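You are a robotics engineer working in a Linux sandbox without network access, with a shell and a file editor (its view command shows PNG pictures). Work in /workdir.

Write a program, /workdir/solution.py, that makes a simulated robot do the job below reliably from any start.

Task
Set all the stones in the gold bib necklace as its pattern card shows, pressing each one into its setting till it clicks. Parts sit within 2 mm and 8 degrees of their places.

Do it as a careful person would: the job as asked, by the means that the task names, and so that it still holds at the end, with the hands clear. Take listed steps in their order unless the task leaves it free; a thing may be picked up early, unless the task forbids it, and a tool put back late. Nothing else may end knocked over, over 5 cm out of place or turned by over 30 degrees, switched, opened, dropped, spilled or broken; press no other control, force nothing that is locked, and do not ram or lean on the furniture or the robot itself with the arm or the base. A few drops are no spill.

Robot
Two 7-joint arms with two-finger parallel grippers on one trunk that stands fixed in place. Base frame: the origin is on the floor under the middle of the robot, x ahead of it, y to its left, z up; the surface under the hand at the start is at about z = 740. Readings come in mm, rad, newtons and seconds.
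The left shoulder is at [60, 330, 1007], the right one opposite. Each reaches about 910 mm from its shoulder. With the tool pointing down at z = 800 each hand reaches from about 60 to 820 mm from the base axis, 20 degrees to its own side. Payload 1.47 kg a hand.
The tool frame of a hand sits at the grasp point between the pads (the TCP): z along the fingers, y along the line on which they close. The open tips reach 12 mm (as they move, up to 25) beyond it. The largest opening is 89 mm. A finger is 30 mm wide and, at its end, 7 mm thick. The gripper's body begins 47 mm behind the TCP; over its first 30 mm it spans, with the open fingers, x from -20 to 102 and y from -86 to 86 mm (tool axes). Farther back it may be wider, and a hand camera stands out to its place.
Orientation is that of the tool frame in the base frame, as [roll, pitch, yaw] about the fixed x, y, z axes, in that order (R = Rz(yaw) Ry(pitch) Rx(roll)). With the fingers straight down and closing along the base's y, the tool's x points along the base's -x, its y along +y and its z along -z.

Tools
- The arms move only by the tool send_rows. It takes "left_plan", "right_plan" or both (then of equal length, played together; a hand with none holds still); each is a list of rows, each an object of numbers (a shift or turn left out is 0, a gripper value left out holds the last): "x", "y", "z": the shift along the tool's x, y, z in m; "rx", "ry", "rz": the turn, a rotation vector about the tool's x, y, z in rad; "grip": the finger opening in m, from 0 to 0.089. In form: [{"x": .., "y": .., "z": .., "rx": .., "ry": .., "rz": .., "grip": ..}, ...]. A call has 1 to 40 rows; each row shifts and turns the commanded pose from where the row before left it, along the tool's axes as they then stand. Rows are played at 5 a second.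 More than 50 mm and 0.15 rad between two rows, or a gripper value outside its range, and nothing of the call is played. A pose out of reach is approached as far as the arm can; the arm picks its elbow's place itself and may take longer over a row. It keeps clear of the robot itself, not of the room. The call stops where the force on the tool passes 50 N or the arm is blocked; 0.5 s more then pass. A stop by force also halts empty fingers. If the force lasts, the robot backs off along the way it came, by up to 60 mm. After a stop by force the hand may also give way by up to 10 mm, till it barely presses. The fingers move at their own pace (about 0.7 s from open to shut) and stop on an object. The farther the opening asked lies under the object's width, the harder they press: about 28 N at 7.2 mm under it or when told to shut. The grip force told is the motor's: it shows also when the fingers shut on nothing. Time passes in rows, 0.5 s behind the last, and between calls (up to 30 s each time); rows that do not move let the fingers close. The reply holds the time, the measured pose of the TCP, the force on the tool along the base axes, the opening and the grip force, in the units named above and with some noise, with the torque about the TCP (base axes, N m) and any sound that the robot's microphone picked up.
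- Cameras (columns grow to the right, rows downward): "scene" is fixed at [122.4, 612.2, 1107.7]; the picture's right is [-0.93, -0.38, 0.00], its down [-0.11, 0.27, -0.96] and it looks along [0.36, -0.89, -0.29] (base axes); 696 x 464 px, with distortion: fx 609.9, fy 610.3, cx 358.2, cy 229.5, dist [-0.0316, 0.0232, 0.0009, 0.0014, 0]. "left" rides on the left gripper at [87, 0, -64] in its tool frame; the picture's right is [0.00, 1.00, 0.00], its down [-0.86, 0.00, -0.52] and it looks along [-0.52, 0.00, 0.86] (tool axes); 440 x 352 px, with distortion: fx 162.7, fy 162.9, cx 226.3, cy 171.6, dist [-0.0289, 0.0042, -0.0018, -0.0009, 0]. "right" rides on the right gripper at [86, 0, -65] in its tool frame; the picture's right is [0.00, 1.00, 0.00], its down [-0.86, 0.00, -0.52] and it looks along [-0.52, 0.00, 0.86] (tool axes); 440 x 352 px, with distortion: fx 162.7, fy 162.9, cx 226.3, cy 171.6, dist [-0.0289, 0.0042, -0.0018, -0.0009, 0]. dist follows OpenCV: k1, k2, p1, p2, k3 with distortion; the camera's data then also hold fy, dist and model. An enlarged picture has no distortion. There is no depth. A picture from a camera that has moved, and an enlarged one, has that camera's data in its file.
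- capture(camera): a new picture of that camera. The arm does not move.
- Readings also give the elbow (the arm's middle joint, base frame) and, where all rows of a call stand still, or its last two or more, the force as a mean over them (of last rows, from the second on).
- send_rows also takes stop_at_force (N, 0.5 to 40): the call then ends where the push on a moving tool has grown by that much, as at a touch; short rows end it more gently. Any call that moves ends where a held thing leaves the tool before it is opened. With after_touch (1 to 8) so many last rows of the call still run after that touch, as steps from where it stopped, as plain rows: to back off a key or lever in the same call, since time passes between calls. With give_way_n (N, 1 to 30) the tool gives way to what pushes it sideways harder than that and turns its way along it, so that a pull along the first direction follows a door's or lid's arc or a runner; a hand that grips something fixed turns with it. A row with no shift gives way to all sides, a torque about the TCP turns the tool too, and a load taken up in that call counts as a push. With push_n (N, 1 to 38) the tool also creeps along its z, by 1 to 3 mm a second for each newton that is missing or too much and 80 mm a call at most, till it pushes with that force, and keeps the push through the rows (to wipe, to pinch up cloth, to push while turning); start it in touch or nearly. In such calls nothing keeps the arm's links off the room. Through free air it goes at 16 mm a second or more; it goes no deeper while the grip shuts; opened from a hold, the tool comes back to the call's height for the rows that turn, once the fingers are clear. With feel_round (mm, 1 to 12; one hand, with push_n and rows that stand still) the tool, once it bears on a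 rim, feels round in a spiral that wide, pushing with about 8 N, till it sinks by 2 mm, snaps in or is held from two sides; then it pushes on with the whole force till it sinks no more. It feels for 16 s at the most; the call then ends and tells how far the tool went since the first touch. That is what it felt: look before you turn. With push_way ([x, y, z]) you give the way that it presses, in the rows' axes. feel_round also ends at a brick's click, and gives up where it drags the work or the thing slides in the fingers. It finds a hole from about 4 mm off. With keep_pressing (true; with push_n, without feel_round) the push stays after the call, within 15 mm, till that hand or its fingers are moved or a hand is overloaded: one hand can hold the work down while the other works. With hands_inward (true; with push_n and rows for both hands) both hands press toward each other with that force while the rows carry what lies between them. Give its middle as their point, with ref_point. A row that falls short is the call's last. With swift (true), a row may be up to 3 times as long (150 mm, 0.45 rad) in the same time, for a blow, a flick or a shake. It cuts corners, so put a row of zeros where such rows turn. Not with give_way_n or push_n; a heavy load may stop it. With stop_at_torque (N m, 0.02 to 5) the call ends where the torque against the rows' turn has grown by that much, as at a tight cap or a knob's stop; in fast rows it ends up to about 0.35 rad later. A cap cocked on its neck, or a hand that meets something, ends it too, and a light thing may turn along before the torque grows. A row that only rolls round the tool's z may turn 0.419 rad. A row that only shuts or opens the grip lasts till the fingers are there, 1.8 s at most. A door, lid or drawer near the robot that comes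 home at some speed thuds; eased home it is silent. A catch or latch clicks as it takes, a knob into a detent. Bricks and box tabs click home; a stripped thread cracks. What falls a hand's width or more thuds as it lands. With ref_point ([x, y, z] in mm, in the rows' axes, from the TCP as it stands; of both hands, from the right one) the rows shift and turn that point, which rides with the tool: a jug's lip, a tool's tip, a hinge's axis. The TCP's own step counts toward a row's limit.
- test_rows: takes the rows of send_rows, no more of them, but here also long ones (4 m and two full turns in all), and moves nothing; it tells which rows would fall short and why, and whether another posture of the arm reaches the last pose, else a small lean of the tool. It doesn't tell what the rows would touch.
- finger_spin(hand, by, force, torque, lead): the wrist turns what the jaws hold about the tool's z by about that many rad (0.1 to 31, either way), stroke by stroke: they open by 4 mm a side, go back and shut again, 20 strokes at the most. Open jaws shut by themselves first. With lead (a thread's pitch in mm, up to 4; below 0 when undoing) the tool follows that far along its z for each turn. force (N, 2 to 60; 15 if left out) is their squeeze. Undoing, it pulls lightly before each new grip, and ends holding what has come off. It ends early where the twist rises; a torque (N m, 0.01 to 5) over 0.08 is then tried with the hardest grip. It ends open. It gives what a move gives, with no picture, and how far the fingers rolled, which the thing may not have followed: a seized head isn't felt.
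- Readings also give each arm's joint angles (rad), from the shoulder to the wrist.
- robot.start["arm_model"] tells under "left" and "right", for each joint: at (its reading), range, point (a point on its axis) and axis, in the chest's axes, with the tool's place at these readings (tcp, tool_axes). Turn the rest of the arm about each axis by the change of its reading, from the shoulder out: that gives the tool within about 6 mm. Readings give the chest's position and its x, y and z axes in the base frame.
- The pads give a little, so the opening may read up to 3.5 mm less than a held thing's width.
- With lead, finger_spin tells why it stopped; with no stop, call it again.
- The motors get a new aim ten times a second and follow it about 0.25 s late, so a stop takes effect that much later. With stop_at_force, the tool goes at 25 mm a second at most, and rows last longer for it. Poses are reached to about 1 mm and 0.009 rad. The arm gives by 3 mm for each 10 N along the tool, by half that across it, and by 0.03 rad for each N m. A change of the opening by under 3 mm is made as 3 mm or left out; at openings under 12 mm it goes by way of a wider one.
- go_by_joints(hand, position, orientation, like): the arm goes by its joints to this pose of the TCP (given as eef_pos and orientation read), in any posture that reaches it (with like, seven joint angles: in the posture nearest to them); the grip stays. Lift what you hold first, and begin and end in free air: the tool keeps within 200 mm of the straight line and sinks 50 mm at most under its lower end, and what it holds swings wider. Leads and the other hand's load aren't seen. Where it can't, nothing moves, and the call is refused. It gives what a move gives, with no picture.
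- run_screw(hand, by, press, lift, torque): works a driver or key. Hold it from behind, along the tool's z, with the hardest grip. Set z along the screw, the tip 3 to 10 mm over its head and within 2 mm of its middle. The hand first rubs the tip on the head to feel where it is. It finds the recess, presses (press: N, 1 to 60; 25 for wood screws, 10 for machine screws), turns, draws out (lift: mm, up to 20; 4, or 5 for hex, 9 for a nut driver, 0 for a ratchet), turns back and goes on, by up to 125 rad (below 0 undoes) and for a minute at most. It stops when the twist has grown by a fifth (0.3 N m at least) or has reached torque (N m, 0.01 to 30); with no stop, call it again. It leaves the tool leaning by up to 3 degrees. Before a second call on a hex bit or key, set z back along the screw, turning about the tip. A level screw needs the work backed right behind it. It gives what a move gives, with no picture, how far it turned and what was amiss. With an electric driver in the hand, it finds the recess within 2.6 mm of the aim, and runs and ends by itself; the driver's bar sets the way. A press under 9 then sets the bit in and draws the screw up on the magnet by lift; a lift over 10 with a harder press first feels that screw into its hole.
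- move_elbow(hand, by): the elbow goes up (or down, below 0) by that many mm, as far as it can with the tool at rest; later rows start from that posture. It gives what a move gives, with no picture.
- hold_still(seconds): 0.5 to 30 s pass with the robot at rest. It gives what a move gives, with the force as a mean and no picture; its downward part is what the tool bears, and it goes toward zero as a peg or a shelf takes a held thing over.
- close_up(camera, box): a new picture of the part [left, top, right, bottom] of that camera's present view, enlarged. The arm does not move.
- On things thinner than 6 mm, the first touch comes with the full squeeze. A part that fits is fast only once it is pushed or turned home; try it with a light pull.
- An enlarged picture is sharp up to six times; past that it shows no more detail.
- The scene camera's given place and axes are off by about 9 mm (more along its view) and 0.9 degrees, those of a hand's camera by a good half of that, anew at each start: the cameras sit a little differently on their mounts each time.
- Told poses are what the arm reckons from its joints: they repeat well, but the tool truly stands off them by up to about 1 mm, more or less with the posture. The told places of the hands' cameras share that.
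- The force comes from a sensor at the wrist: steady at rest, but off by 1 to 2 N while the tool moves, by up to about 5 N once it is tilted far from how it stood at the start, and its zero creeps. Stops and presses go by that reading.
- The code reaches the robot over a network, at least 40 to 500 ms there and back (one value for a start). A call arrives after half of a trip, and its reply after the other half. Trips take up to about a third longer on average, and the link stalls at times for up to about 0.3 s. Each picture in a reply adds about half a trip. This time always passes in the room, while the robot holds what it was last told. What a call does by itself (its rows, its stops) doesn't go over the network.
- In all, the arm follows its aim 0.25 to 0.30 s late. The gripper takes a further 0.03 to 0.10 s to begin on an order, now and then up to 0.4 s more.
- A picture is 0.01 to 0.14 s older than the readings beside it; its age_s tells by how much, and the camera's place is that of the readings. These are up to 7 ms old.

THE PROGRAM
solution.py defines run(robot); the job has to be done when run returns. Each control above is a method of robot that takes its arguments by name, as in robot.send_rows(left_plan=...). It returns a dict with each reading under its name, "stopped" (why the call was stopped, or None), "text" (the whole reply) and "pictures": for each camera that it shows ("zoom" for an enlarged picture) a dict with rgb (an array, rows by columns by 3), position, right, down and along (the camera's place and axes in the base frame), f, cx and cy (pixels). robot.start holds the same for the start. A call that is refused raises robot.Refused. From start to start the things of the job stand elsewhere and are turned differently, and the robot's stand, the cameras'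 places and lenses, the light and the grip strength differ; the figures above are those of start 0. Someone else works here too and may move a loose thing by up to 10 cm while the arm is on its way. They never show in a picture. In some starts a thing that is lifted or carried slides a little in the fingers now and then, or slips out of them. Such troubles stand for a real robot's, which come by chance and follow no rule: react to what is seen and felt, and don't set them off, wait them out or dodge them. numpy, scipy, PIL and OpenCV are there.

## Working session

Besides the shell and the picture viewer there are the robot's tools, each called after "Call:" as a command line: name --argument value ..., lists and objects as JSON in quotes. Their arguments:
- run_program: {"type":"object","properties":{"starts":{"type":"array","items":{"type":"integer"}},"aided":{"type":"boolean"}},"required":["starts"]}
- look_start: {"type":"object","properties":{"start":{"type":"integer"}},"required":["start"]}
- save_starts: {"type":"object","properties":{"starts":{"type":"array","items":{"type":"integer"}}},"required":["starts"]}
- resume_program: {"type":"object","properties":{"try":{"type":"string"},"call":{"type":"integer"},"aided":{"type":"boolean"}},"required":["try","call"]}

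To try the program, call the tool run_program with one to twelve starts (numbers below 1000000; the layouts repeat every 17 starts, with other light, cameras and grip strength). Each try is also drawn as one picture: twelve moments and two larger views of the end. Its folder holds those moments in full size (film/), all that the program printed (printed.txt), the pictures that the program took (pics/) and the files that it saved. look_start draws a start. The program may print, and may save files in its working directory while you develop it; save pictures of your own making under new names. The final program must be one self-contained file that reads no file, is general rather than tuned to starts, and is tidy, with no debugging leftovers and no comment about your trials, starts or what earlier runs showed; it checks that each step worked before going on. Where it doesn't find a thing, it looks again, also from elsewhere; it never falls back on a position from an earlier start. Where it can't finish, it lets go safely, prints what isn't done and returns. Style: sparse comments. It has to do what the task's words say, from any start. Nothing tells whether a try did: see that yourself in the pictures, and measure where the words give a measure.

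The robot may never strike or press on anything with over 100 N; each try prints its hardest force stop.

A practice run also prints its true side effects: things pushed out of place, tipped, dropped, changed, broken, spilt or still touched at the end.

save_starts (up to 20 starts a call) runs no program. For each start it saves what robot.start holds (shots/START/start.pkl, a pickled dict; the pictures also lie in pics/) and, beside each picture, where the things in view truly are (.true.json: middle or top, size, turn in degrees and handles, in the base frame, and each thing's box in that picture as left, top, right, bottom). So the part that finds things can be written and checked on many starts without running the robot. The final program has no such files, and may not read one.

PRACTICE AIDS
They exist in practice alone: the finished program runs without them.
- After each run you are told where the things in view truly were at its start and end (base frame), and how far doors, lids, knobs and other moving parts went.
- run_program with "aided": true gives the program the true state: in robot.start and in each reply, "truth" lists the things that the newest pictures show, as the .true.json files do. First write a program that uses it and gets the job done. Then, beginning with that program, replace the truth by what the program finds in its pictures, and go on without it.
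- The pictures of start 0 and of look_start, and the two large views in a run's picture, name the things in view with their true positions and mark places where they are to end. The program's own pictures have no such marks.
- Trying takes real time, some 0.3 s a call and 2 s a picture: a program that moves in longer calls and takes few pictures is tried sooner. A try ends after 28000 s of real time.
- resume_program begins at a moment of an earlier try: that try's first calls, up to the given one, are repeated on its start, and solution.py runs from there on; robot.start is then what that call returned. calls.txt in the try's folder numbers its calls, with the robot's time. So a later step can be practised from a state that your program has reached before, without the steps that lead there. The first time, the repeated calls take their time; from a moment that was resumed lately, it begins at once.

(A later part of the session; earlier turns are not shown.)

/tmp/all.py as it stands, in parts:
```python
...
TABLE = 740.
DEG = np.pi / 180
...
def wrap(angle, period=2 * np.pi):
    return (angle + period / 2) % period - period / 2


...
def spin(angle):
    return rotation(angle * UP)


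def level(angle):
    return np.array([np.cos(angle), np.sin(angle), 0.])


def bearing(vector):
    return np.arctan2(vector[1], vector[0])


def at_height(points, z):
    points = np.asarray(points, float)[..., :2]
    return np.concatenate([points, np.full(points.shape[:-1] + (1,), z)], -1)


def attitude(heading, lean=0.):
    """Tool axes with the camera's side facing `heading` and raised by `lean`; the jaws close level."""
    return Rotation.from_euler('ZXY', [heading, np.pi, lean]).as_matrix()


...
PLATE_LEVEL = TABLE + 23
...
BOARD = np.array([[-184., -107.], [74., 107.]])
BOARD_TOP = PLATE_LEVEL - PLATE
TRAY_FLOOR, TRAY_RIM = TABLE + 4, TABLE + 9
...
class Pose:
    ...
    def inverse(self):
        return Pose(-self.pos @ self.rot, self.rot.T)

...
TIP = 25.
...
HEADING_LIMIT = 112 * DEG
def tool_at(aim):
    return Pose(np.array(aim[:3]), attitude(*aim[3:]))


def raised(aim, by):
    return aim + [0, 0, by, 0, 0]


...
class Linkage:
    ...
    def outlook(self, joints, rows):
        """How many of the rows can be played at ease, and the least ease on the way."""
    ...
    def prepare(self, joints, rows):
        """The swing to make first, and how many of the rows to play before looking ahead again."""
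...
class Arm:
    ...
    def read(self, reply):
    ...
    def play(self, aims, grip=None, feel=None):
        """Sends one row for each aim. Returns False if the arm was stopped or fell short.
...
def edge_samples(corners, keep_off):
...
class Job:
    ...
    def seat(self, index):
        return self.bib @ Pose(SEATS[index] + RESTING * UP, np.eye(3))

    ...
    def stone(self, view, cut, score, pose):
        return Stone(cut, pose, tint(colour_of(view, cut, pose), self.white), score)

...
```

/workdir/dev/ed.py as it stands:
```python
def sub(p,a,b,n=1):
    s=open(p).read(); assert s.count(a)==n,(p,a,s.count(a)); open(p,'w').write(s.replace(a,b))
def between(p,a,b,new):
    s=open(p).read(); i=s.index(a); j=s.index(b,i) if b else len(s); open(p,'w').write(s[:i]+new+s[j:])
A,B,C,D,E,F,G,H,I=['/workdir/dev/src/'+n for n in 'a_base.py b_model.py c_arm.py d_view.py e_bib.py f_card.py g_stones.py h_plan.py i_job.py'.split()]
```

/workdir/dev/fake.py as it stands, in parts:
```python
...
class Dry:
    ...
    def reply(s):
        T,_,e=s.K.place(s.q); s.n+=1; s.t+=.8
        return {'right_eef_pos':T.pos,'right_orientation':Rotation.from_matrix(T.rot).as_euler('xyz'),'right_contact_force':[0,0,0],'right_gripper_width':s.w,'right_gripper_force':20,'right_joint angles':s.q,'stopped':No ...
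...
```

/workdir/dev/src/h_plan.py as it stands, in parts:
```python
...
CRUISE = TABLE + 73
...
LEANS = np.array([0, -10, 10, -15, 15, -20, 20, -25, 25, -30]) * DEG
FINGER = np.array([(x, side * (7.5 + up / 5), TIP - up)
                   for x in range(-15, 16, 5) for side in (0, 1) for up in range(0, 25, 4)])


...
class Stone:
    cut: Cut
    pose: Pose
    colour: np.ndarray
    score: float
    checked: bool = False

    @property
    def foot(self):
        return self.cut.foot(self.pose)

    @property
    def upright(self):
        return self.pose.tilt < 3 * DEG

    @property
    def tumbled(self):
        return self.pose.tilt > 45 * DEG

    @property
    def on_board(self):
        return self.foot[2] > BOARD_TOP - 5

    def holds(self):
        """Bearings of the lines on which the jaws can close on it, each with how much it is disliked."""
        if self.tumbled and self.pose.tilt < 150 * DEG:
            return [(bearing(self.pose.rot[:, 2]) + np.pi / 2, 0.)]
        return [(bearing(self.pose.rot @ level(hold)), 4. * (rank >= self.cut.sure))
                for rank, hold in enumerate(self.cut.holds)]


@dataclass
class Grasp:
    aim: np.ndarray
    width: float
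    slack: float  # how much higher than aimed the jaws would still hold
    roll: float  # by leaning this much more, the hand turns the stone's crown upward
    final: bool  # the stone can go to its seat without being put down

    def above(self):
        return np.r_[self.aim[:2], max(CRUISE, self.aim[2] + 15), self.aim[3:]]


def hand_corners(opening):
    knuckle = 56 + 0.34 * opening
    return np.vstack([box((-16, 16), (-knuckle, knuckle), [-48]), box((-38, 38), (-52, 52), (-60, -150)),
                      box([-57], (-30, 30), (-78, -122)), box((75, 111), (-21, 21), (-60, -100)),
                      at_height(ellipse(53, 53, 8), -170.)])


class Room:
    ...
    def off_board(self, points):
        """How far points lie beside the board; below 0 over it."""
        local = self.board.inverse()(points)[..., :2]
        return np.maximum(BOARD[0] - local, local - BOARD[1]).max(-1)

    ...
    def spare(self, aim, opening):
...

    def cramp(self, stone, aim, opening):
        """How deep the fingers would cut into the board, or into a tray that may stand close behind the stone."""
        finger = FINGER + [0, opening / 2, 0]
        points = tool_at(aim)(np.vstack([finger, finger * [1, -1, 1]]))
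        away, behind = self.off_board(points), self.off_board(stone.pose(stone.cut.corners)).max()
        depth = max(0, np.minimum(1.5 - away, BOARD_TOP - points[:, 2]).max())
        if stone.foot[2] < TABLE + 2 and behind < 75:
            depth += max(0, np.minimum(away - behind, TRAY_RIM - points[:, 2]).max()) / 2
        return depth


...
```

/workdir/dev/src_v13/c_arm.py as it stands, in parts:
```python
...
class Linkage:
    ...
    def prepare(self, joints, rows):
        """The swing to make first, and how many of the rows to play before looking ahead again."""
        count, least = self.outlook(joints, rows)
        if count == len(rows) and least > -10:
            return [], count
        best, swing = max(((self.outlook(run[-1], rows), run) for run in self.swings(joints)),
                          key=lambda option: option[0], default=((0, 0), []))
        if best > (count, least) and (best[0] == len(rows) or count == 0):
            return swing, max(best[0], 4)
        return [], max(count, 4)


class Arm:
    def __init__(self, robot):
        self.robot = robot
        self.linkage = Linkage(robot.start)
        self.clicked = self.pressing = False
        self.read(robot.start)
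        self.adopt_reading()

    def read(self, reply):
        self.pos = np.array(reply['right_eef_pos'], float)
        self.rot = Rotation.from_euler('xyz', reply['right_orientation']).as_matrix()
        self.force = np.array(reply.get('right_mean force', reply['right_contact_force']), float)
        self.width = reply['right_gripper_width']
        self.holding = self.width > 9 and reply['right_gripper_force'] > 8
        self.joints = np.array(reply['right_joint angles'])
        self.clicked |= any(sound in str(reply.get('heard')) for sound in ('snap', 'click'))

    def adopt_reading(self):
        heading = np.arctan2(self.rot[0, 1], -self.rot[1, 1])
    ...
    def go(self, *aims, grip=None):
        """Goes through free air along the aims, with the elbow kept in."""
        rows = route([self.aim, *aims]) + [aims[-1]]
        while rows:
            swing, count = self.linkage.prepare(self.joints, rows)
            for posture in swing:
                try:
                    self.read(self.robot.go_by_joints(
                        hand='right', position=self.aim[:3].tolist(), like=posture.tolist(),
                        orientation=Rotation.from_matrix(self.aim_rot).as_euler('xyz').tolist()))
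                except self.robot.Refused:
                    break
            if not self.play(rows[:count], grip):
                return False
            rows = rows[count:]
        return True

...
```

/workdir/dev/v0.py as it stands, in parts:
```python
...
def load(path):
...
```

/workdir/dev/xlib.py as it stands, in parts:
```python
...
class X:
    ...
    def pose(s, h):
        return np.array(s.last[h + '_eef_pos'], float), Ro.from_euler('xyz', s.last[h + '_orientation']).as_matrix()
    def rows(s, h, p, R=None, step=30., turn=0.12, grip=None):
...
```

View /workdir/runs/014_start144/film.png

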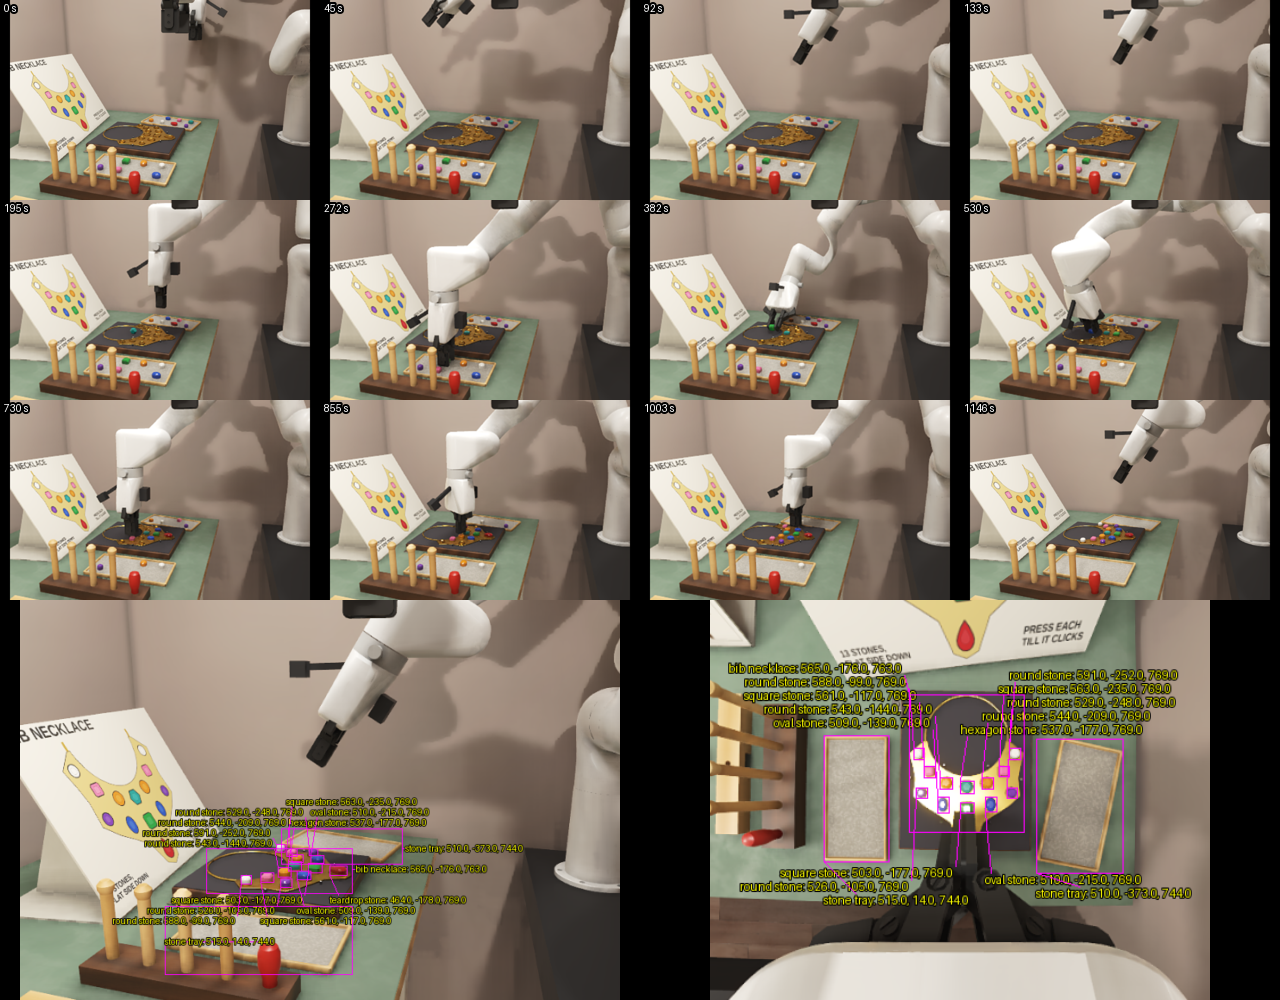

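```bash
cd /workdir; python3 - <<'E'
import pickle,numpy as np,glob
np.set_printoptions(suppress=True,precision=2,linewidth=250)
L=pickle.load(open('runs/014_start144/log.pkl','rb'))
for i in range(146,150): print(np.array(L[i][1]['like']),L[i][2]['text'][-250:].replace('\n','|'))
n=0; small=[]
for f in sorted(glob.glob('runs/01[234]_*/log.pkl')):
    L=pickle.load(open(f,'rb')); q=None
    for i,(nm,kw,o) in enumerate(L):
        if nm.startswith('go_by'):
            n+=1; e=np.abs(np.array(o['right_joint angles'])-kw['like']).max()
            if e>0.2: print(f[5:17],i,round(e,2),'from',q,'like',np.array(kw['like']),'got',np.array(o['right_joint angles']))
            if abs(q[1])<0.1: small.append((round(q[1],2),round(e,2)))
        if 'right_joint angles' in o: q=np.array(o['right_joint angles'])
print(n,sorted(small))
E
```

```text
[ 0.72 -0.   -0.3   2.28 -0.18  0.63  0.55] pper_width: 0.0|right_gripper_force: 22.5|right_joint angles: [1.141, -0.005, -0.726, 2.278, -0.188, 0.63, 0.557]|right_elbow: [107.2, -310.0, 1300.1]|chest position: [-0.1, 0.2, 1007.0]|chest axes: [[1.0, 0.0, 0.0], [0.0, 1.0, 0.0], [0.0, 0.0, 1.0]]
[ 0.29 -0.    0.12  2.28 -0.18  0.63  0.55] pper_width: 0.0|right_gripper_force: 23.2|right_joint angles: [1.141, -0.005, -0.726, 2.278, -0.188, 0.63, 0.557]|right_elbow: [107.2, -310.0, 1300.1]|chest position: [-0.1, 0.2, 1007.0]|chest axes: [[1.0, 0.0, 0.0], [0.0, 1.0, 0.0], [0.0, 0.0, 1.0]]
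[-0.13 -0.    0.54  2.28 -0.18  0.63  0.55] pper_width: 0.0|right_gripper_force: 22.4|right_joint angles: [1.14, -0.005, -0.728, 2.278, -0.188, 0.628, 0.553]|right_elbow: [107.2, -310.0, 1300.1]|chest position: [-0.1, 0.2, 1007.0]|chest axes: [[1.0, 0.0, 0.0], [0.0, 1.0, 0.0], [0.0, 0.0, 1.0]]
[-0.56 -0.01  0.97  2.28 -0.17  0.63  0.55] ipper_width: 0.0|right_gripper_force: 23.0|right_joint angles: [1.14, -0.005, -0.726, 2.278, -0.188, 0.63, 0.553]|right_elbow: [107.2, -310.0, 1300.1]|chest position: [-0.1, 0.2, 1007.0]|chest axes: [[1.0, 0.0, 0.0], [0.0, 1.0, 0.0], [0.0, 0.0, 1.0]]
012_start100 389 0.42 from [ 0.5  -0.02 -0.27  2.57 -0.01  0.59  0.45] like [ 0.08 -0.02  0.16  2.57  0.01  0.59  0.44] got [ 0.5  -0.02 -0.27  2.57 -0.01  0.59  0.45]
012_start100 390 0.36 from [ 0.5  -0.02 -0.27  2.57 -0.01  0.59  0.45] like [-0.35 -0.02  0.58  2.57  0.03  0.59  0.43] got [ 0.01 -0.02  0.22  2.57  0.01  0.59  0.44]
012_start100 391 0.24 from [ 0.01 -0.02  0.22  2.57  0.01  0.59  0.44] like [-0.77 -0.03  1.01  2.57  0.06  0.59  0.41] got [-0.53 -0.03  0.76  2.57  0.04  0.59  0.42]
012_start103 265 0.44 from [ 0.24  1.39  0.73  0.32 -1.03  1.66 -1.1 ] like [ 0.16  1.38  0.97  0.42 -1.25  1.69 -1.04] got [ 0.25  1.36  0.54  0.35 -0.84  1.63 -1.11]
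012_start103 376 0.42 from [ 0.36  1.36 -0.12  0.36 -0.22  1.54 -1.2 ] like [ 0.43  1.39 -0.54  0.36  0.2   1.54 -1.27] got [ 0.36  1.36 -0.12  0.37 -0.22  1.54 -1.19]
012_start103 377 0.6 from [ 0.36  1.36 -0.12  0.37 -0.22  1.54 -1.19] like [ 0.52  1.37 -0.81  0.49  0.45  1.5  -1.34] got [ 0.38  1.34 -0.21  0.41 -0.13  1.52 -1.21]
012_start111 21 0.42 from [ 0.74  0.03 -0.56  1.92 -0.26  0.44  0.38] like [ 0.32  0.03 -0.13  1.91 -0.29  0.44  0.4 ] got [ 0.74  0.03 -0.56  1.92 -0.26  0.44  0.38]
012_start111 22 0.43 from [ 0.74  0.03 -0.56  1.92 -0.26  0.44  0.38] like [-0.1   0.03  0.29  1.91 -0.32  0.45  0.41] got [ 0.33  0.03 -0.14  1.91 -0.29  0.44  0.4 ]
013_start122 269 0.49 from [ 0.44 -0.02 -0.28  2.31 -0.09  0.59  0.22] like [-0.05 -0.02  0.21  2.3  -0.07  0.59  0.21] got [ 0.44 -0.02 -0.29  2.31 -0.09  0.59  0.22]
013_start122 270 0.43 from [ 0.44 -0.02 -0.29  2.31 -0.09  0.59  0.22] like [-0.47 -0.02  0.63  2.3  -0.06  0.59  0.2 ] got [-0.04 -0.02  0.2   2.31 -0.07  0.59  0.21]
013_start122 515 0.28 from [ 1.2   0.   -1.08  2.3   0.    0.84  0.11] like [ 0.92  0.   -0.8   2.3   0.    0.84  0.11] got [ 1.2   0.   -1.08  2.3   0.    0.84  0.11]
013_start122 516 0.71 from [ 1.2   0.   -1.08  2.3   0.    0.84  0.11] like [ 0.49  0.   -0.37  2.3   0.    0.84  0.11] got [ 1.2   0.   -1.08  2.3   0.    0.84  0.11]
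013_start127 8 0.5 from [ 0.04  0.03  0.31  2.16 -0.01  0.96  0.35] like [ 0.53  0.03 -0.18  2.16  0.01  0.96  0.34] got [ 0.03  0.03  0.31  2.16 -0.01  0.96  0.35]
013_start127 9 0.37 from [ 0.03  0.03  0.31  2.16 -0.01  0.96  0.35] like [ 0.95  0.03 -0.61  2.16  0.02  0.96  0.32] got [ 0.58  0.02 -0.24  2.16  0.01  0.96  0.34]
013_start127 575 0.57 from [ 0.34 -0.02 -0.05  2.31 -0.16  0.61  0.46] like [-0.23 -0.03  0.51  2.31 -0.13  0.6   0.44] got [ 0.34 -0.02 -0.05  2.31 -0.16  0.61  0.46]
013_start128 19 0.28 from [ 0.2   0.03 -0.01  1.92 -0.3   0.44  0.41] like [-0.09  0.03  0.27  1.92 -0.32  0.44  0.42] got [ 0.19  0.03 -0.01  1.92 -0.3   0.44  0.41]
013_start133 21 0.42 from [ 0.82  0.01 -0.73  1.96 -0.15  0.4   0.2 ] like [ 0.4   0.01 -0.3   1.95 -0.16  0.4   0.21] got [ 0.82  0.01 -0.73  1.96 -0.15  0.4   0.2 ]
013_start133 22 0.85 from [ 0.82  0.01 -0.73  1.96 -0.15  0.4   0.2 ] like [-0.02  0.01  0.12  1.95 -0.16  0.4   0.21] got [ 0.82  0.01 -0.73  1.96 -0.15  0.4   0.2 ]
014_start136 240 0.28 from [-0.29 -0.04  0.43  2.59 -0.24  0.66 -1.09] like [ 0.27 -0.04 -0.14  2.58 -0.27  0.67 -1.06] got [-0.   -0.04  0.14  2.58 -0.26  0.67 -1.07]
014_start136 408 0.26 from [ 0.53  0.04 -0.19  2.4   0.02  0.7   0.34] like [-0.03  0.05  0.37  2.4  -0.03  0.7   0.37] got [ 0.23  0.04  0.11  2.4  -0.01  0.7   0.35]
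014_start136 645 0.28 from [-0.53 -0.04  0.5   2.72 -0.22  0.57 -0.67] like [-0.25 -0.03  0.22  2.72 -0.24  0.57 -0.66] got [-0.53 -0.04  0.5   2.72 -0.22  0.57 -0.67]
014_start136 713 0.28 from [ 0.41 -0.01 -0.18  2.56 -0.01  0.59  0.41] like [ 0.12 -0.01  0.1   2.56 -0.    0.59  0.4 ] got [ 0.41 -0.01 -0.18  2.56 -0.01  0.59  0.41]
014_start136 714 0.71 from [ 0.41 -0.01 -0.18  2.56 -0.01  0.59  0.41] like [-0.3  -0.01  0.52  2.56  0.01  0.59  0.39] got [ 0.41 -0.01 -0.18  2.56 -0.01  0.59  0.41]
014_start136 715 0.68 from [ 0.41 -0.01 -0.18  2.56 -0.01  0.59  0.41] like [-0.72 -0.02  0.95  2.56  0.03  0.59  0.38] got [-0.04 -0.01  0.27  2.56  0.    0.59  0.4 ]
014_start136 759 0.42 from [ 0.69  0.03 -0.24  2.37 -0.09  0.62  0.5 ] like [ 0.27  0.03  0.18  2.36 -0.11  0.62  0.52] got [ 0.69  0.03 -0.24  2.36 -0.09  0.62  0.5 ]
014_start136 857 0.28 from [ 0.14 -0.04  0.19  2.6   0.01  0.58  0.28] like [-0.14 -0.05  0.47  2.6   0.04  0.59  0.26] got [ 0.14 -0.04  0.19  2.6   0.01  0.58  0.28]
014_start144 146 0.42 from [ 1.14 -0.01 -0.73  2.28 -0.19  0.63  0.56] like [ 0.72 -0.   -0.3   2.28 -0.18  0.63  0.55] got [ 1.14 -0.01 -0.73  2.28 -0.19  0.63  0.56]
014_start144 147 0.85 from [ 1.14 -0.01 -0.73  2.28 -0.19  0.63  0.56] like [ 0.29 -0.    0.12  2.28 -0.18  0.63  0.55] got [ 1.14 -0.01 -0.73  2.28 -0.19  0.63  0.56]
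014_start144 148 1.27 from [ 1.14 -0.01 -0.73  2.28 -0.19  0.63  0.56] like [-0.13 -0.    0.54  2.28 -0.18  0.63  0.55] got [ 1.14 -0.01 -0.73  2.28 -0.19  0.63  0.55]
014_start144 149 1.7 from [ 1.14 -0.01 -0.73  2.28 -0.19  0.63  0.55] like [-0.56 -0.01  0.97  2.28 -0.17  0.63  0.55] got [ 1.14 -0.01 -0.73  2.28 -0.19  0.63  0.55]
014_start145 22 0.47 from [ 0.36  0.03 -0.17  1.91 -0.31  0.44  0.42] like [-0.1   0.03  0.29  1.91 -0.34  0.45  0.44] got [ 0.36  0.03 -0.18  1.91 -0.3   0.44  0.41]
014_start147 878 0.29 from [ 0.2   1.4   1.07  0.36 -1.04  2.01  0.01] like [ 0.13  1.43  1.35  0.44 -1.29  2.06  0.07] got [ 0.2   1.4   1.07  0.36 -1.04  2.01  0.01]
014_start150 19 0.28 from [ 0.15  0.01 -0.05  1.95 -0.16  0.41  0.22] like [-0.13  0.01  0.23  1.95 -0.16  0.42  0.22] got [ 0.15  0.01 -0.05  1.95 -0.16  0.41  0.22]
651 [(np.float64(-0.1), np.float64(0.03)), (np.float64(-0.09), np.float64(0.01)), (np.float64(-0.09), np.float64(0.01)), (np.float64(-0.09), np.float64(0.02)), (np.float64(-0.09), np.float64(0.04)), (np.float64(-0.09), np.float64(0.06)), (np.float64(-0.09), np.float64(0.07)), (np.float64(-0.09), np.float64(0.1)), (np.float64(-0.08), np.float64(0.01)), (np.float64(-0.08), np.float64(0.01)), (np.float64(-0.08), np.float64(0.02)), (np.float64(-0.08), np.float64(0.03)), (np.float64(-0.08), np.float64(0.03)), (np.float64(-0.08), np.float64(0.03)), (np.float64(-0.07), np.float64(0.03)), (np.float64(-0.07), np.float64(0.14)), (np.float64(-0.04), np.float64(0.14)), (np.float64(-0.04), np.float64(0.16)), (np.float64(-0.04), np.float64(0.28)), (np.float64(-0.04), np.float64(0.28)), (np.float64(-0.04), np.float64(0.28)), (np.float64(-0.03), np.float64(0.07)), (np.float64(-0.02), np.float64(0.11)), (np.float64(-0.02), np.float64(0.14)), (np.float64(-0.02), np.float64(0.14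)), (np.float64(-0.02), np.float64(0.24)), (np.float64(-0.02), np.float64(0.36)), (np.float64(-0.02), np.float64(0.42)), (np.float64(-0.02), np.float64(0.43)), (np.float64(-0.02), np.float64(0.49)), (np.float64(-0.02), np.float64(0.57)), (np.float64(-0.01), np.float64(0.28)), (np.float64(-0.01), np.float64(0.68)), (np.float64(-0.01), np.float64(0.71)), (np.float64(0.0), np.float64(0.28)), (np.float64(0.0), np.float64(0.28)), (np.float64(-0.0), np.float64(0.42)), (np.float64(0.0), np.float64(0.71)), (np.float64(-0.0), np.float64(0.85)), (np.float64(-0.0), np.float64(1.27)), (np.float64(-0.0), np.float64(1.7)), (np.float64(0.01), np.float64(0.42)), (np.float64(0.01), np.float64(0.85)), (np.float64(0.03), np.float64(0.03)), (np.float64(0.03), np.float64(0.28)), (np.float64(0.03), np.float64(0.37)), (np.float64(0.03), np.float64(0.42)), (np.float64(0.03), np.float64(0.42)), (np.float64(0.03), np.float64(0.43)), (np.float64(0.03), np.float64(0.47)), (np.float64(0.03), np.float64(0.5)), (np.float64(0.04), np.float64(0.04)), (np.float64(0.04), np.float64(0.06)), (np.float64(0.04), np.float64(0.07)), (np.float64(0.04), np.float64(0.14)), (np.float64(0.04), np.float64(0.26)), (np.float64(0.05), np.float64(0.14)), (np.float64(0.06), np.float64(0.0)), (np.float64(0.06), np.float64(0.04)), (np.float64(0.06), np.float64(0.05)), (np.float64(0.06), np.float64(0.17)), (np.float64(0.06), np.float64(0.19)), (np.float64(0.07), np.float64(0.1)), (np.float64(0.08), np.float64(0.02)), (np.float64(0.08), np.float64(0.02)), (np.float64(0.08), np.float64(0.02)), (np.float64(0.08), np.float64(0.05)), (np.float64(0.08), np.float64(0.08)), (np.float64(0.08), np.float64(0.11)), (np.float64(0.08), np.float64(0.14)), (np.float64(0.08), np.float64(0.16)), (np.float64(0.08), np.float64(0.16)), (np.float64(0.08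), np.float64(0.17)), (np.float64(0.09), np.float64(0.01)), (np.float64(0.09), np.float64(0.11)), (np.float64(0.1), np.float64(0.0)), (np.float64(0.1), np.float64(0.01)), (np.float64(0.1), np.float64(0.02)), (np.float64(0.1), np.float64(0.14))]
```

```bash
cd /workdir; f(){ grep -v "  load\|swivel" runs/014_start$1/notes.txt | awk -F'[][ ]' "\$2>=$2 && \$2<=$3" | grep -v "close.* 0\.[01]" | cut -c1-170; }; f 147 318 375; echo; f 150 575 640; python3 - <<'E'
import glob,pickle,numpy as np,collections
R=collections.defaultdict(list)
for run in sorted(glob.glob('runs/01[34]_*')):
    N=pickle.load(open(run+'/notes.pkl','rb')); pend=None
    for n in N:
        a=n['a']
        if a[0]=='close': last=n
        if a[0]=='inspect' and a[2]>0.3 and pend: R[pend[0]].append((round(last['a'][5]),pend[1])); pend=None
        if a[0]=='picked' and a[6]>70 and abs(a[3])<4:
            rot=last['pose'][1]; h=np.radians(a[1][0]); line=np.array([-np.sin(h),np.cos(h),0])@rot
            ang=round(np.degrees(np.arctan2(line[1],line[0]))/15)*15%180
            pend=((last['cut'],ang if last['cut'] in('oval','teardrop') else 0),round(a[2][2],1))
for k,v in R.items(): print(k,v)
E
```

```text
[318 560s] floor 2.434
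[320 562s] picked [1.55 0.  ] [-0.07  0.13  3.63] -0.124 [-0.1   0.22 19.95] False 0.000 True
[325 572s] set down [ 640.9 -173.5  791.2] True
[329 575s] close teardrop 0.683 [ 641.   -172.84  759.93] [-0.02  0.82 -0.07] 179.369
[329 575s] inspect 4 0.683 0.025
[331 580s] inspect 4 0.578 0.036
[334 588s] floor -1.040
[336 590s] picked [ 91.18 -30.  ] [ 0.39 -0.15 -0.04] -0.100 [ 4.83 -0.41 18.99] False 78.000 True
[341 600s] set down [ 638.6 -195.9  788.4] True
[345 607s] track [-0.28  0.07  0.  ] -0.000 330
[347 611s] inspect 4 0.165 0.098
[358 622s] survey 5 {4: ([644.0, -148.0, 760.0], 0.41)}
[360 641s] close teardrop 0.693 [ 642.25 -148.63  759.95] [-1.29 -0.37 -0.05] 179.480
[360 641s] inspect 4 0.693 0.020
[362 646s] close teardrop 0.575 [ 642.08 -148.87  759.87] [-0.17 -0.24 -0.13] 178.981
[362 646s] inspect 4 0.575 0.126
[365 653s] floor -1.023
[367 655s] picked [ 96.33 -30.  ] [-0.07 -0.46  0.08] -0.121 [ 5.03  0.07 18.95] False 78.000 True
[372 665s] set down [ 639.  -195.3  788.4] True

[575 901s] LAID 12 small round -110 4 False [ 562.6 -269.4  809.8]
[597 905s] survey 8 {}
[615 924s] survey 5 {12: ([574.0, -275.0, 765.0], 0.59)}
[617 945s] inspect 12 0.403 0.199
[619 949s] floor 4.773
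[620 950s] picked [ 19.45 -15.  ] [0.15 0.33 6.27] 8.014 [-8.19  0.18 26.78] False 50.000 False
[624 955s] track [-1.56  0.66  0.  ] -0.000 329
[626 957s] inspect 12 0.192 0.218
('oval', 0) [(169, np.float64(0.2)), (179, np.float64(0.1)), (179, np.float64(-0.1)), (91, np.float64(-0.0))]
('small square', 0) [(91, np.float64(0.2)), (89, np.float64(0.7)), (178, np.float64(-0.1)), (91, np.float64(0.0)), (179, np.float64(-0.2)), (91, np.float64(-0.0)), (179, np.float64(-0.2)), (179, np.float64(-0.0)), (90, np.float64(-0.1)), (91, np.float64(0.6)), (91, np.float64(0.3)), (91, np.float64(-0.4))]
('oval', 90) [(177, np.float64(0.1)), (179, np.float64(-0.0)), (90, np.float64(-0.1)), (178, np.float64(0.5)), (177, np.float64(0.6)), (179, np.float64(0.8)), (178, np.float64(0.9)), (90, np.float64(0.6)), (84, np.float64(-0.3))]
('hexagon', 0) [(91, np.float64(-0.1)), (91, np.float64(0.5))]
('big round', 0) [(91, np.float64(-0.0)), (180, np.float64(-0.7)), (180, np.float64(-0.5)), (91, np.float64(0.5))]
('small round', 0) [(89, np.float64(1.2))]
('big square', 0) [(91, np.float64(0.3))]
('teardrop', 90) [(179, np.float64(-0.0)), (179, np.float64(0.1)), (179, np.float64(0.3)), (0, np.float64(1.0))]
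```

```bash
cd /workdir; cp -r dev/src dev/src_v14; python3 - <<'E'
exec(open('dev/ed.py').read())
# arm
sub(C,'''        """The swing to make first, and how many of the rows to play before looking ahead again."""
        count, least = self.outlook(joints, rows)
        if count == len(rows) and least > -10:
            return [], count
''','''        """The swing to make before the rows, if one helps."""
        count, least = self.outlook(joints, rows)
        if count == len(rows) and least > -10:
            return []
''')
sub(C,'''        if best > (count, least) and (best[0] == len(rows) or count == 0):
            return swing, max(best[0], 4)
        return [], max(count, 4)
''','''        return swing if best > (count, least) and (best[0] == len(rows) or count == 0) else []
''')
sub(C,'''            swing, count = self.linkage.prepare(self.joints, rows)
            for posture in swing:
''','''            for posture in self.linkage.prepare(self.joints, rows):
''')
sub(C,'''            if not self.play(rows[:count], grip):
''','''            count = max(1, self.linkage.outlook(self.joints, rows)[0])  # the swing may not have come about
            if not self.play(rows[:count], grip):
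''')
sub(C,"self.clicked = self.pressing = False","self.clicked = self.popped = self.pressing = False")
sub(C,"""for sound in ('snap', 'click'))
""","""for sound in ('snap', 'click'))
        self.popped |= 'pop' in str(reply.get('heard'))
""")
# planner
sub(H,"""FINGER = np.array([(x, side * (7.5 + up / 5), TIP - up)
                   for x in range(-15, 16, 5) for side in (0, 1) for up in range(0, 25, 4)])
""","")
between(H,"    @property\n    def on_board","def hand_corners",'''    @property
    def upside_down(self):
        return self.pose.tilt > 150 * DEG

    @property
    def on_board(self):
        return self.foot[2] > BOARD_TOP - 5

    def holds(self):
        """Bearings of the lines on which the jaws can close on it, each with how much it is disliked."""
        if self.tumbled and not self.upside_down:
            axis = bearing(self.pose.rot[:, 2])
            return [(axis + np.pi / 2, 0.), (axis, 6.)]
        return [(bearing(self.pose.rot @ level(hold)), 4. * (rank >= self.cut.sure))
                for rank, hold in enumerate(self.cut.holds)]

    def span(self, line):
        """Its width along a line, and the greatest height at which both jaws still meet it."""
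        corners = self.pose(self.cut.corners)
        across = corners @ level(line)
        return np.ptp(across), min(corners[side > side.max() - 1.4, 2].max() for side in (across, -across)) - 1


@dataclass
class Grasp:
    aim: np.ndarray
    width: float
    opening: float
    slack: float  # how much higher than aimed the jaws would still hold
    roll: float  # by leaning this much more, the hand turns the stone's crown upward
    final: bool  # the stone can go to its seat without being put down
    lift: float = 0.  # how far the aim was raised to clear what lies round the stone

    def above(self):
        return np.r_[self.aim[:2], max(CRUISE, self.aim[2] + 15), self.aim[3:]]

    def lift_over(self, points):
        """How much higher the hand must stay for the closing fingers to pass over the points."""
        lean = self.aim[4]
        x, y, z = tool_at(self.aim).inverse()(points).T
        x, depth = x * np.copysign(1, lean), TIP + 0.7 - z
        lift = np.minimum(depth / np.cos(lean), (16 + x) / (np.sin(abs(lean)) + 1e-6))
        return lift[(x < 16) & (np.abs(y) < self.opening / 2 + 8.5 + depth / 5)].max(initial=0.)


''')
between(H,"    def cramp(self",None,'''    def round_board(self, away, z):
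        """Points all round the board at a distance and a height."""
        (a, b), (c, d) = BOARD + [[-away], [away]]
        return at_height(self.board(edge_samples(np.array([(a, b), (c, b), (c, d), (a, d), (a, b)]), 0.)[0]), z)


def finger_gap(pos, heading, opening, points):
    """The gap between the fingertips round `pos` and the nearest of the points."""
    local = np.abs((points - pos) @ spin(heading))
    return np.maximum(local[:, 0] - 16, local[:, 1] - opening / 2 - 7.5).min(initial=np.inf)


def points_of(placed):
    return np.vstack([np.zeros((0, 3))] + [pose(solid.points) for solid, pose in placed])


def grasps(stone, board):
    """Each way to hold a stone with the fingertips just clear of the ground, and how much it is disliked.

    Beside the stone's own lines, those of the board are offered: they may be the only ones with room.
    A stone to be rolled is held near the fingers' middle, so that it comes down together with them.
    """
    foot, holds = stone.foot, stone.holds()
    leans = [0.] if stone.upright and stone.on_board else LEANS
    for rank, (line, cost) in enumerate(holds + [(board.yaw, 15.), (board.yaw + np.pi / 2, 15.)]):
        (width, top), own = stone.span(line), rank < len(holds)
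        opening = width + (5 if foot[2] > PLATE_LEVEL - 1 else 8)
        cost += 2 * stone.upside_down * stone.span(line + np.pi / 2)[0]
        for heading in wrap(line + np.array([1, -1]) * np.pi / 2):
            roll, usual = 0., 8
            if own and stone.on_board and stone.upside_down:
                roll, usual = 81 * DEG, 1.5
            elif own and stone.on_board and stone.tumbled and stone.pose.rot[:, 2] @ level(heading) > 0.4:
                roll, usual = 50 * DEG, 4
            for lean, shift in product(leans, (0, -5, 5, -9, 9)):
                along = shift - np.sign(lean) * usual
                z = foot[2] + (1.3 + (15 + along * np.sign(lean)) * np.sin(abs(lean)) if lean else 3.)
                if abs(heading) < HEADING_LIMIT and abs(along) < 14:
                    aim = np.r_[at_height(foot, z) - attitude(heading, lean) @ [along, 0, TIP], heading, lean]
                    final = own and stone.upright and not lean and not shift
                    yield (Grasp(aim, width, opening, top - z, roll * (lean + roll < 52 * DEG), final),
                           cost + 0.8 * abs(shift) + 6 * (abs(along) > 10))


def choose_grasp(stone, obstacles, room, now, seat, neighbours, failed):
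    """The best grasp for a stone. Those like the aims in `failed` are avoided."""
    def nearby(points):
        return points[np.linalg.norm(points - stone.foot, axis=1) < 50]

    obstacles = nearby(np.vstack([obstacles, room.round_board(0, BOARD_TOP)]))
    behind = room.off_board(stone.pose(stone.cut.corners)).max()
    rim = nearby(room.round_board(behind + 2, TRAY_RIM))  # beside the board, a tray may stand close behind the stone
    rim_cost = 5 * (stone.foot[2] < TABLE + 2 and behind < 75)
    options = []
    for grasp, cost in grasps(stone, room.board):
        heading, lean = grasp.aim[3:]
        grasp.lift = grasp.lift_over(obstacles)
        grasp.aim, grasp.slack = raised(grasp.aim, grasp.lift), grasp.slack - grasp.lift
        cost += 4 * grasp.lift + 50 * max(0, 1.3 - grasp.slack) + rim_cost * grasp.lift_over(rim)
        cost += 25 * abs(lean + grasp.roll / 2) - 50 * bool(grasp.roll) + abs(heading - now[3])
        cost += 2 * max(0, -room.spare(grasp.aim, grasp.opening))
        cost += sum(np.interp(np.linalg.norm(aim - grasp.aim), (0, 6, 40), (35, 12, 0)) * np.cos(heading - aim[3]) ** 4
                    for aim in failed)
        detour = 100 if stone.upright and stone.foot[2] == BOARD_TOP else 6
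        if grasp.final:
            heading += wrap(seat.yaw - stone.pose.yaw, stone.cut.period)
            direct = 3 * abs(heading) + 6 * max(0, 2.5 - finger_gap(seat.pos, heading, grasp.width + 4, neighbours))
            grasp.final = not grasp.lift and abs(heading) < HEADING_LIMIT and direct < detour
        options.append((cost + (direct if grasp.final else detour), grasp))
    return min(options, key=lambda option: option[0])[1]
''')
E
git diff --no-index --stat dev/src_v14 dev/src | tail -5; sed -n '/def choose_grasp/,$p' dev/src_v14/h_plan.py
```

```text
def choose_grasp(stone, others, room, now, seat, neighbours, failed):
    """The best grasp for a stone. Those like the aims in `failed` are avoided."""
    around, beside = outlines_of(others), outlines_of(neighbours)
    ready = stone.upright and stone.on_board
    options = []
    for grasp, cost in grasps(stone, [0.] if ready else LEANS, room.board):
        heading, lean = grasp.aim[3:]
        opening, tip = grasp.width + 8, tool_at(grasp.aim)(TIP * UP)
        cost += 25 * abs(lean + grasp.roll / 2) - 50 * bool(grasp.roll) + abs(heading - now[3])
        cost += 2 * max(0, -room.spare(grasp.aim, opening)) + 12 * room.cramp(stone, grasp.aim, opening)
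        cost += 6 * max(0, 2 - finger_gap(tip, heading, opening, around))
        cost += sum(np.interp(np.linalg.norm(aim - grasp.aim), (0, 6, 40), (35, 12, 0)) * np.cos(heading - aim[3]) ** 4
                    for aim in failed)
        heading += wrap(seat.yaw - stone.pose.yaw, stone.cut.period)
        direct = 3 * abs(heading) + 6 * max(0, 2.5 - finger_gap(seat.pos, heading, grasp.width + 4, beside))
        detour = 100 + 10 * abs(heading) if ready else 6
        grasp.final &= abs(heading) < HEADING_LIMIT and direct < detour
        options.append((cost + (direct if grasp.final else detour), grasp))
    return min(options, key=lambda option: option[0])[1]bash: git: command not found
```

```bash
cd /workdir; ls; ls dev dev/src; wc -l dev/src/*; cat dev/build.sh; cat dev/logwrap.py
```

```text
dev
pics
runs
shots
solution.py
start0
dev:
ba0.py
ba1.py
build.sh
calls.py
e1.py
e2.py
e3.py
e4.py
e5.py
e6.py
ed.py
fake.py
k1.py
lay.py
layouts.pkl
logwrap.py
mkset.py
mont.py
off.py
patch.py
placings.pkl
setfit.py
show.py
src
src_v11
src_v12
src_v13
src_v14
stats.py
story.py
t1.py
t10.py
t11.py
t12.py
t13.py
t2.py
t3.py
t4.py
t5.py
t6.py
t7.py
t8.py
t9.py
tumble.pkl
v0.py
x1.py
x2.py
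xlib.py

dev/src:
a_base.py
b_model.py
c_arm.py
d_view.py
e_bib.py
f_card.py
g_stones.py
h_plan.py
i_job.py
   51 dev/src/a_base.py
  138 dev/src/b_model.py
  192 dev/src/c_arm.py
  110 dev/src/d_view.py
   98 dev/src/e_bib.py
   56 dev/src/f_card.py
  127 dev/src/g_stones.py
  184 dev/src/h_plan.py
  432 dev/src/i_job.py
 1388 total
#!/bin/bash
cd /workdir; cat dev/src/*.py $1 dev/logwrap.py > solution.py; python3 -c "import ast;ast.parse(open('solution.py').read())"; python3 -m pyflakes solution.py 2>/dev/null


import pickle as _pk, traceback as _tb, time as _tm
np.set_printoptions(suppress=True, precision=2, linewidth=250)
_NOTES = []
class _Log:
    def __init__(s, robot):
        s._r = robot; s.start = robot.start; s.Refused = robot.Refused; s.log = [('start:', {}, robot.start)]; s.tag = ''; s.clock = 0
    def __getattr__(s, name):
        def call(**kw):
            o = getattr(s._r, name)(**kw)
            s.log.append((name + ':' + s.tag, kw, o)); s.clock = o.get('clock', s.clock)
            st = o.get('stopped')
            if st and "row's line" not in st: note('STOP', name, st[:200])
            if o.get('heard'): note('HEARD', o['heard'])
            if name == 'go_by_joints': note('swivel', np.array(o['right_joint angles']) - kw['like'], np.array(o['right_eef_pos']) - kw['position'], o['right_elbow'])
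            return o
        return call
def note(*a, view=None, cut=None, pose=None):
    f = lambda x: f'{x:.3f}' if isinstance(x, float) else str(x)
    line = f'[{len(_R.log) - 1} {_R.clock:.0f}s] ' + ' '.join(f(x) for x in a)
    _NOTES.append(dict(call=len(_R.log) - 1, a=a, cut=cut and cut.name, pose=pose and (pose.pos, pose.rot), cam=view and (view.pose.pos, view.pose.rot, view.tool.pos, view.tool.rot)))
    open('notes.txt', 'a').write(line + '\n')
_run = run
def run(robot):
    global _R
    _R = r = _Log(robot)
    try:
        _run(r)
    except Exception:
        print(_tb.format_exc()[-1500:])
    finally:
        for n, kw, o in r.log:
            for p in o.get('pictures', {}).values():
                p['png'] = cv2.imencode('.png', p.pop('rgb'))[1]
        _pk.dump(r.log, open('log.pkl', 'wb')); _pk.dump(_NOTES, open('notes.pkl', 'wb'))
        E = np.array([o['right_elbow'] for _, _, o in r.log if 'right_elbow' in o])
        print('calls', len(r.log), 'clock', r.clock, 'elbow y', E[:, 1].min(), E[:, 1].max(), 'cpu', round(_tm.process_time()))
```

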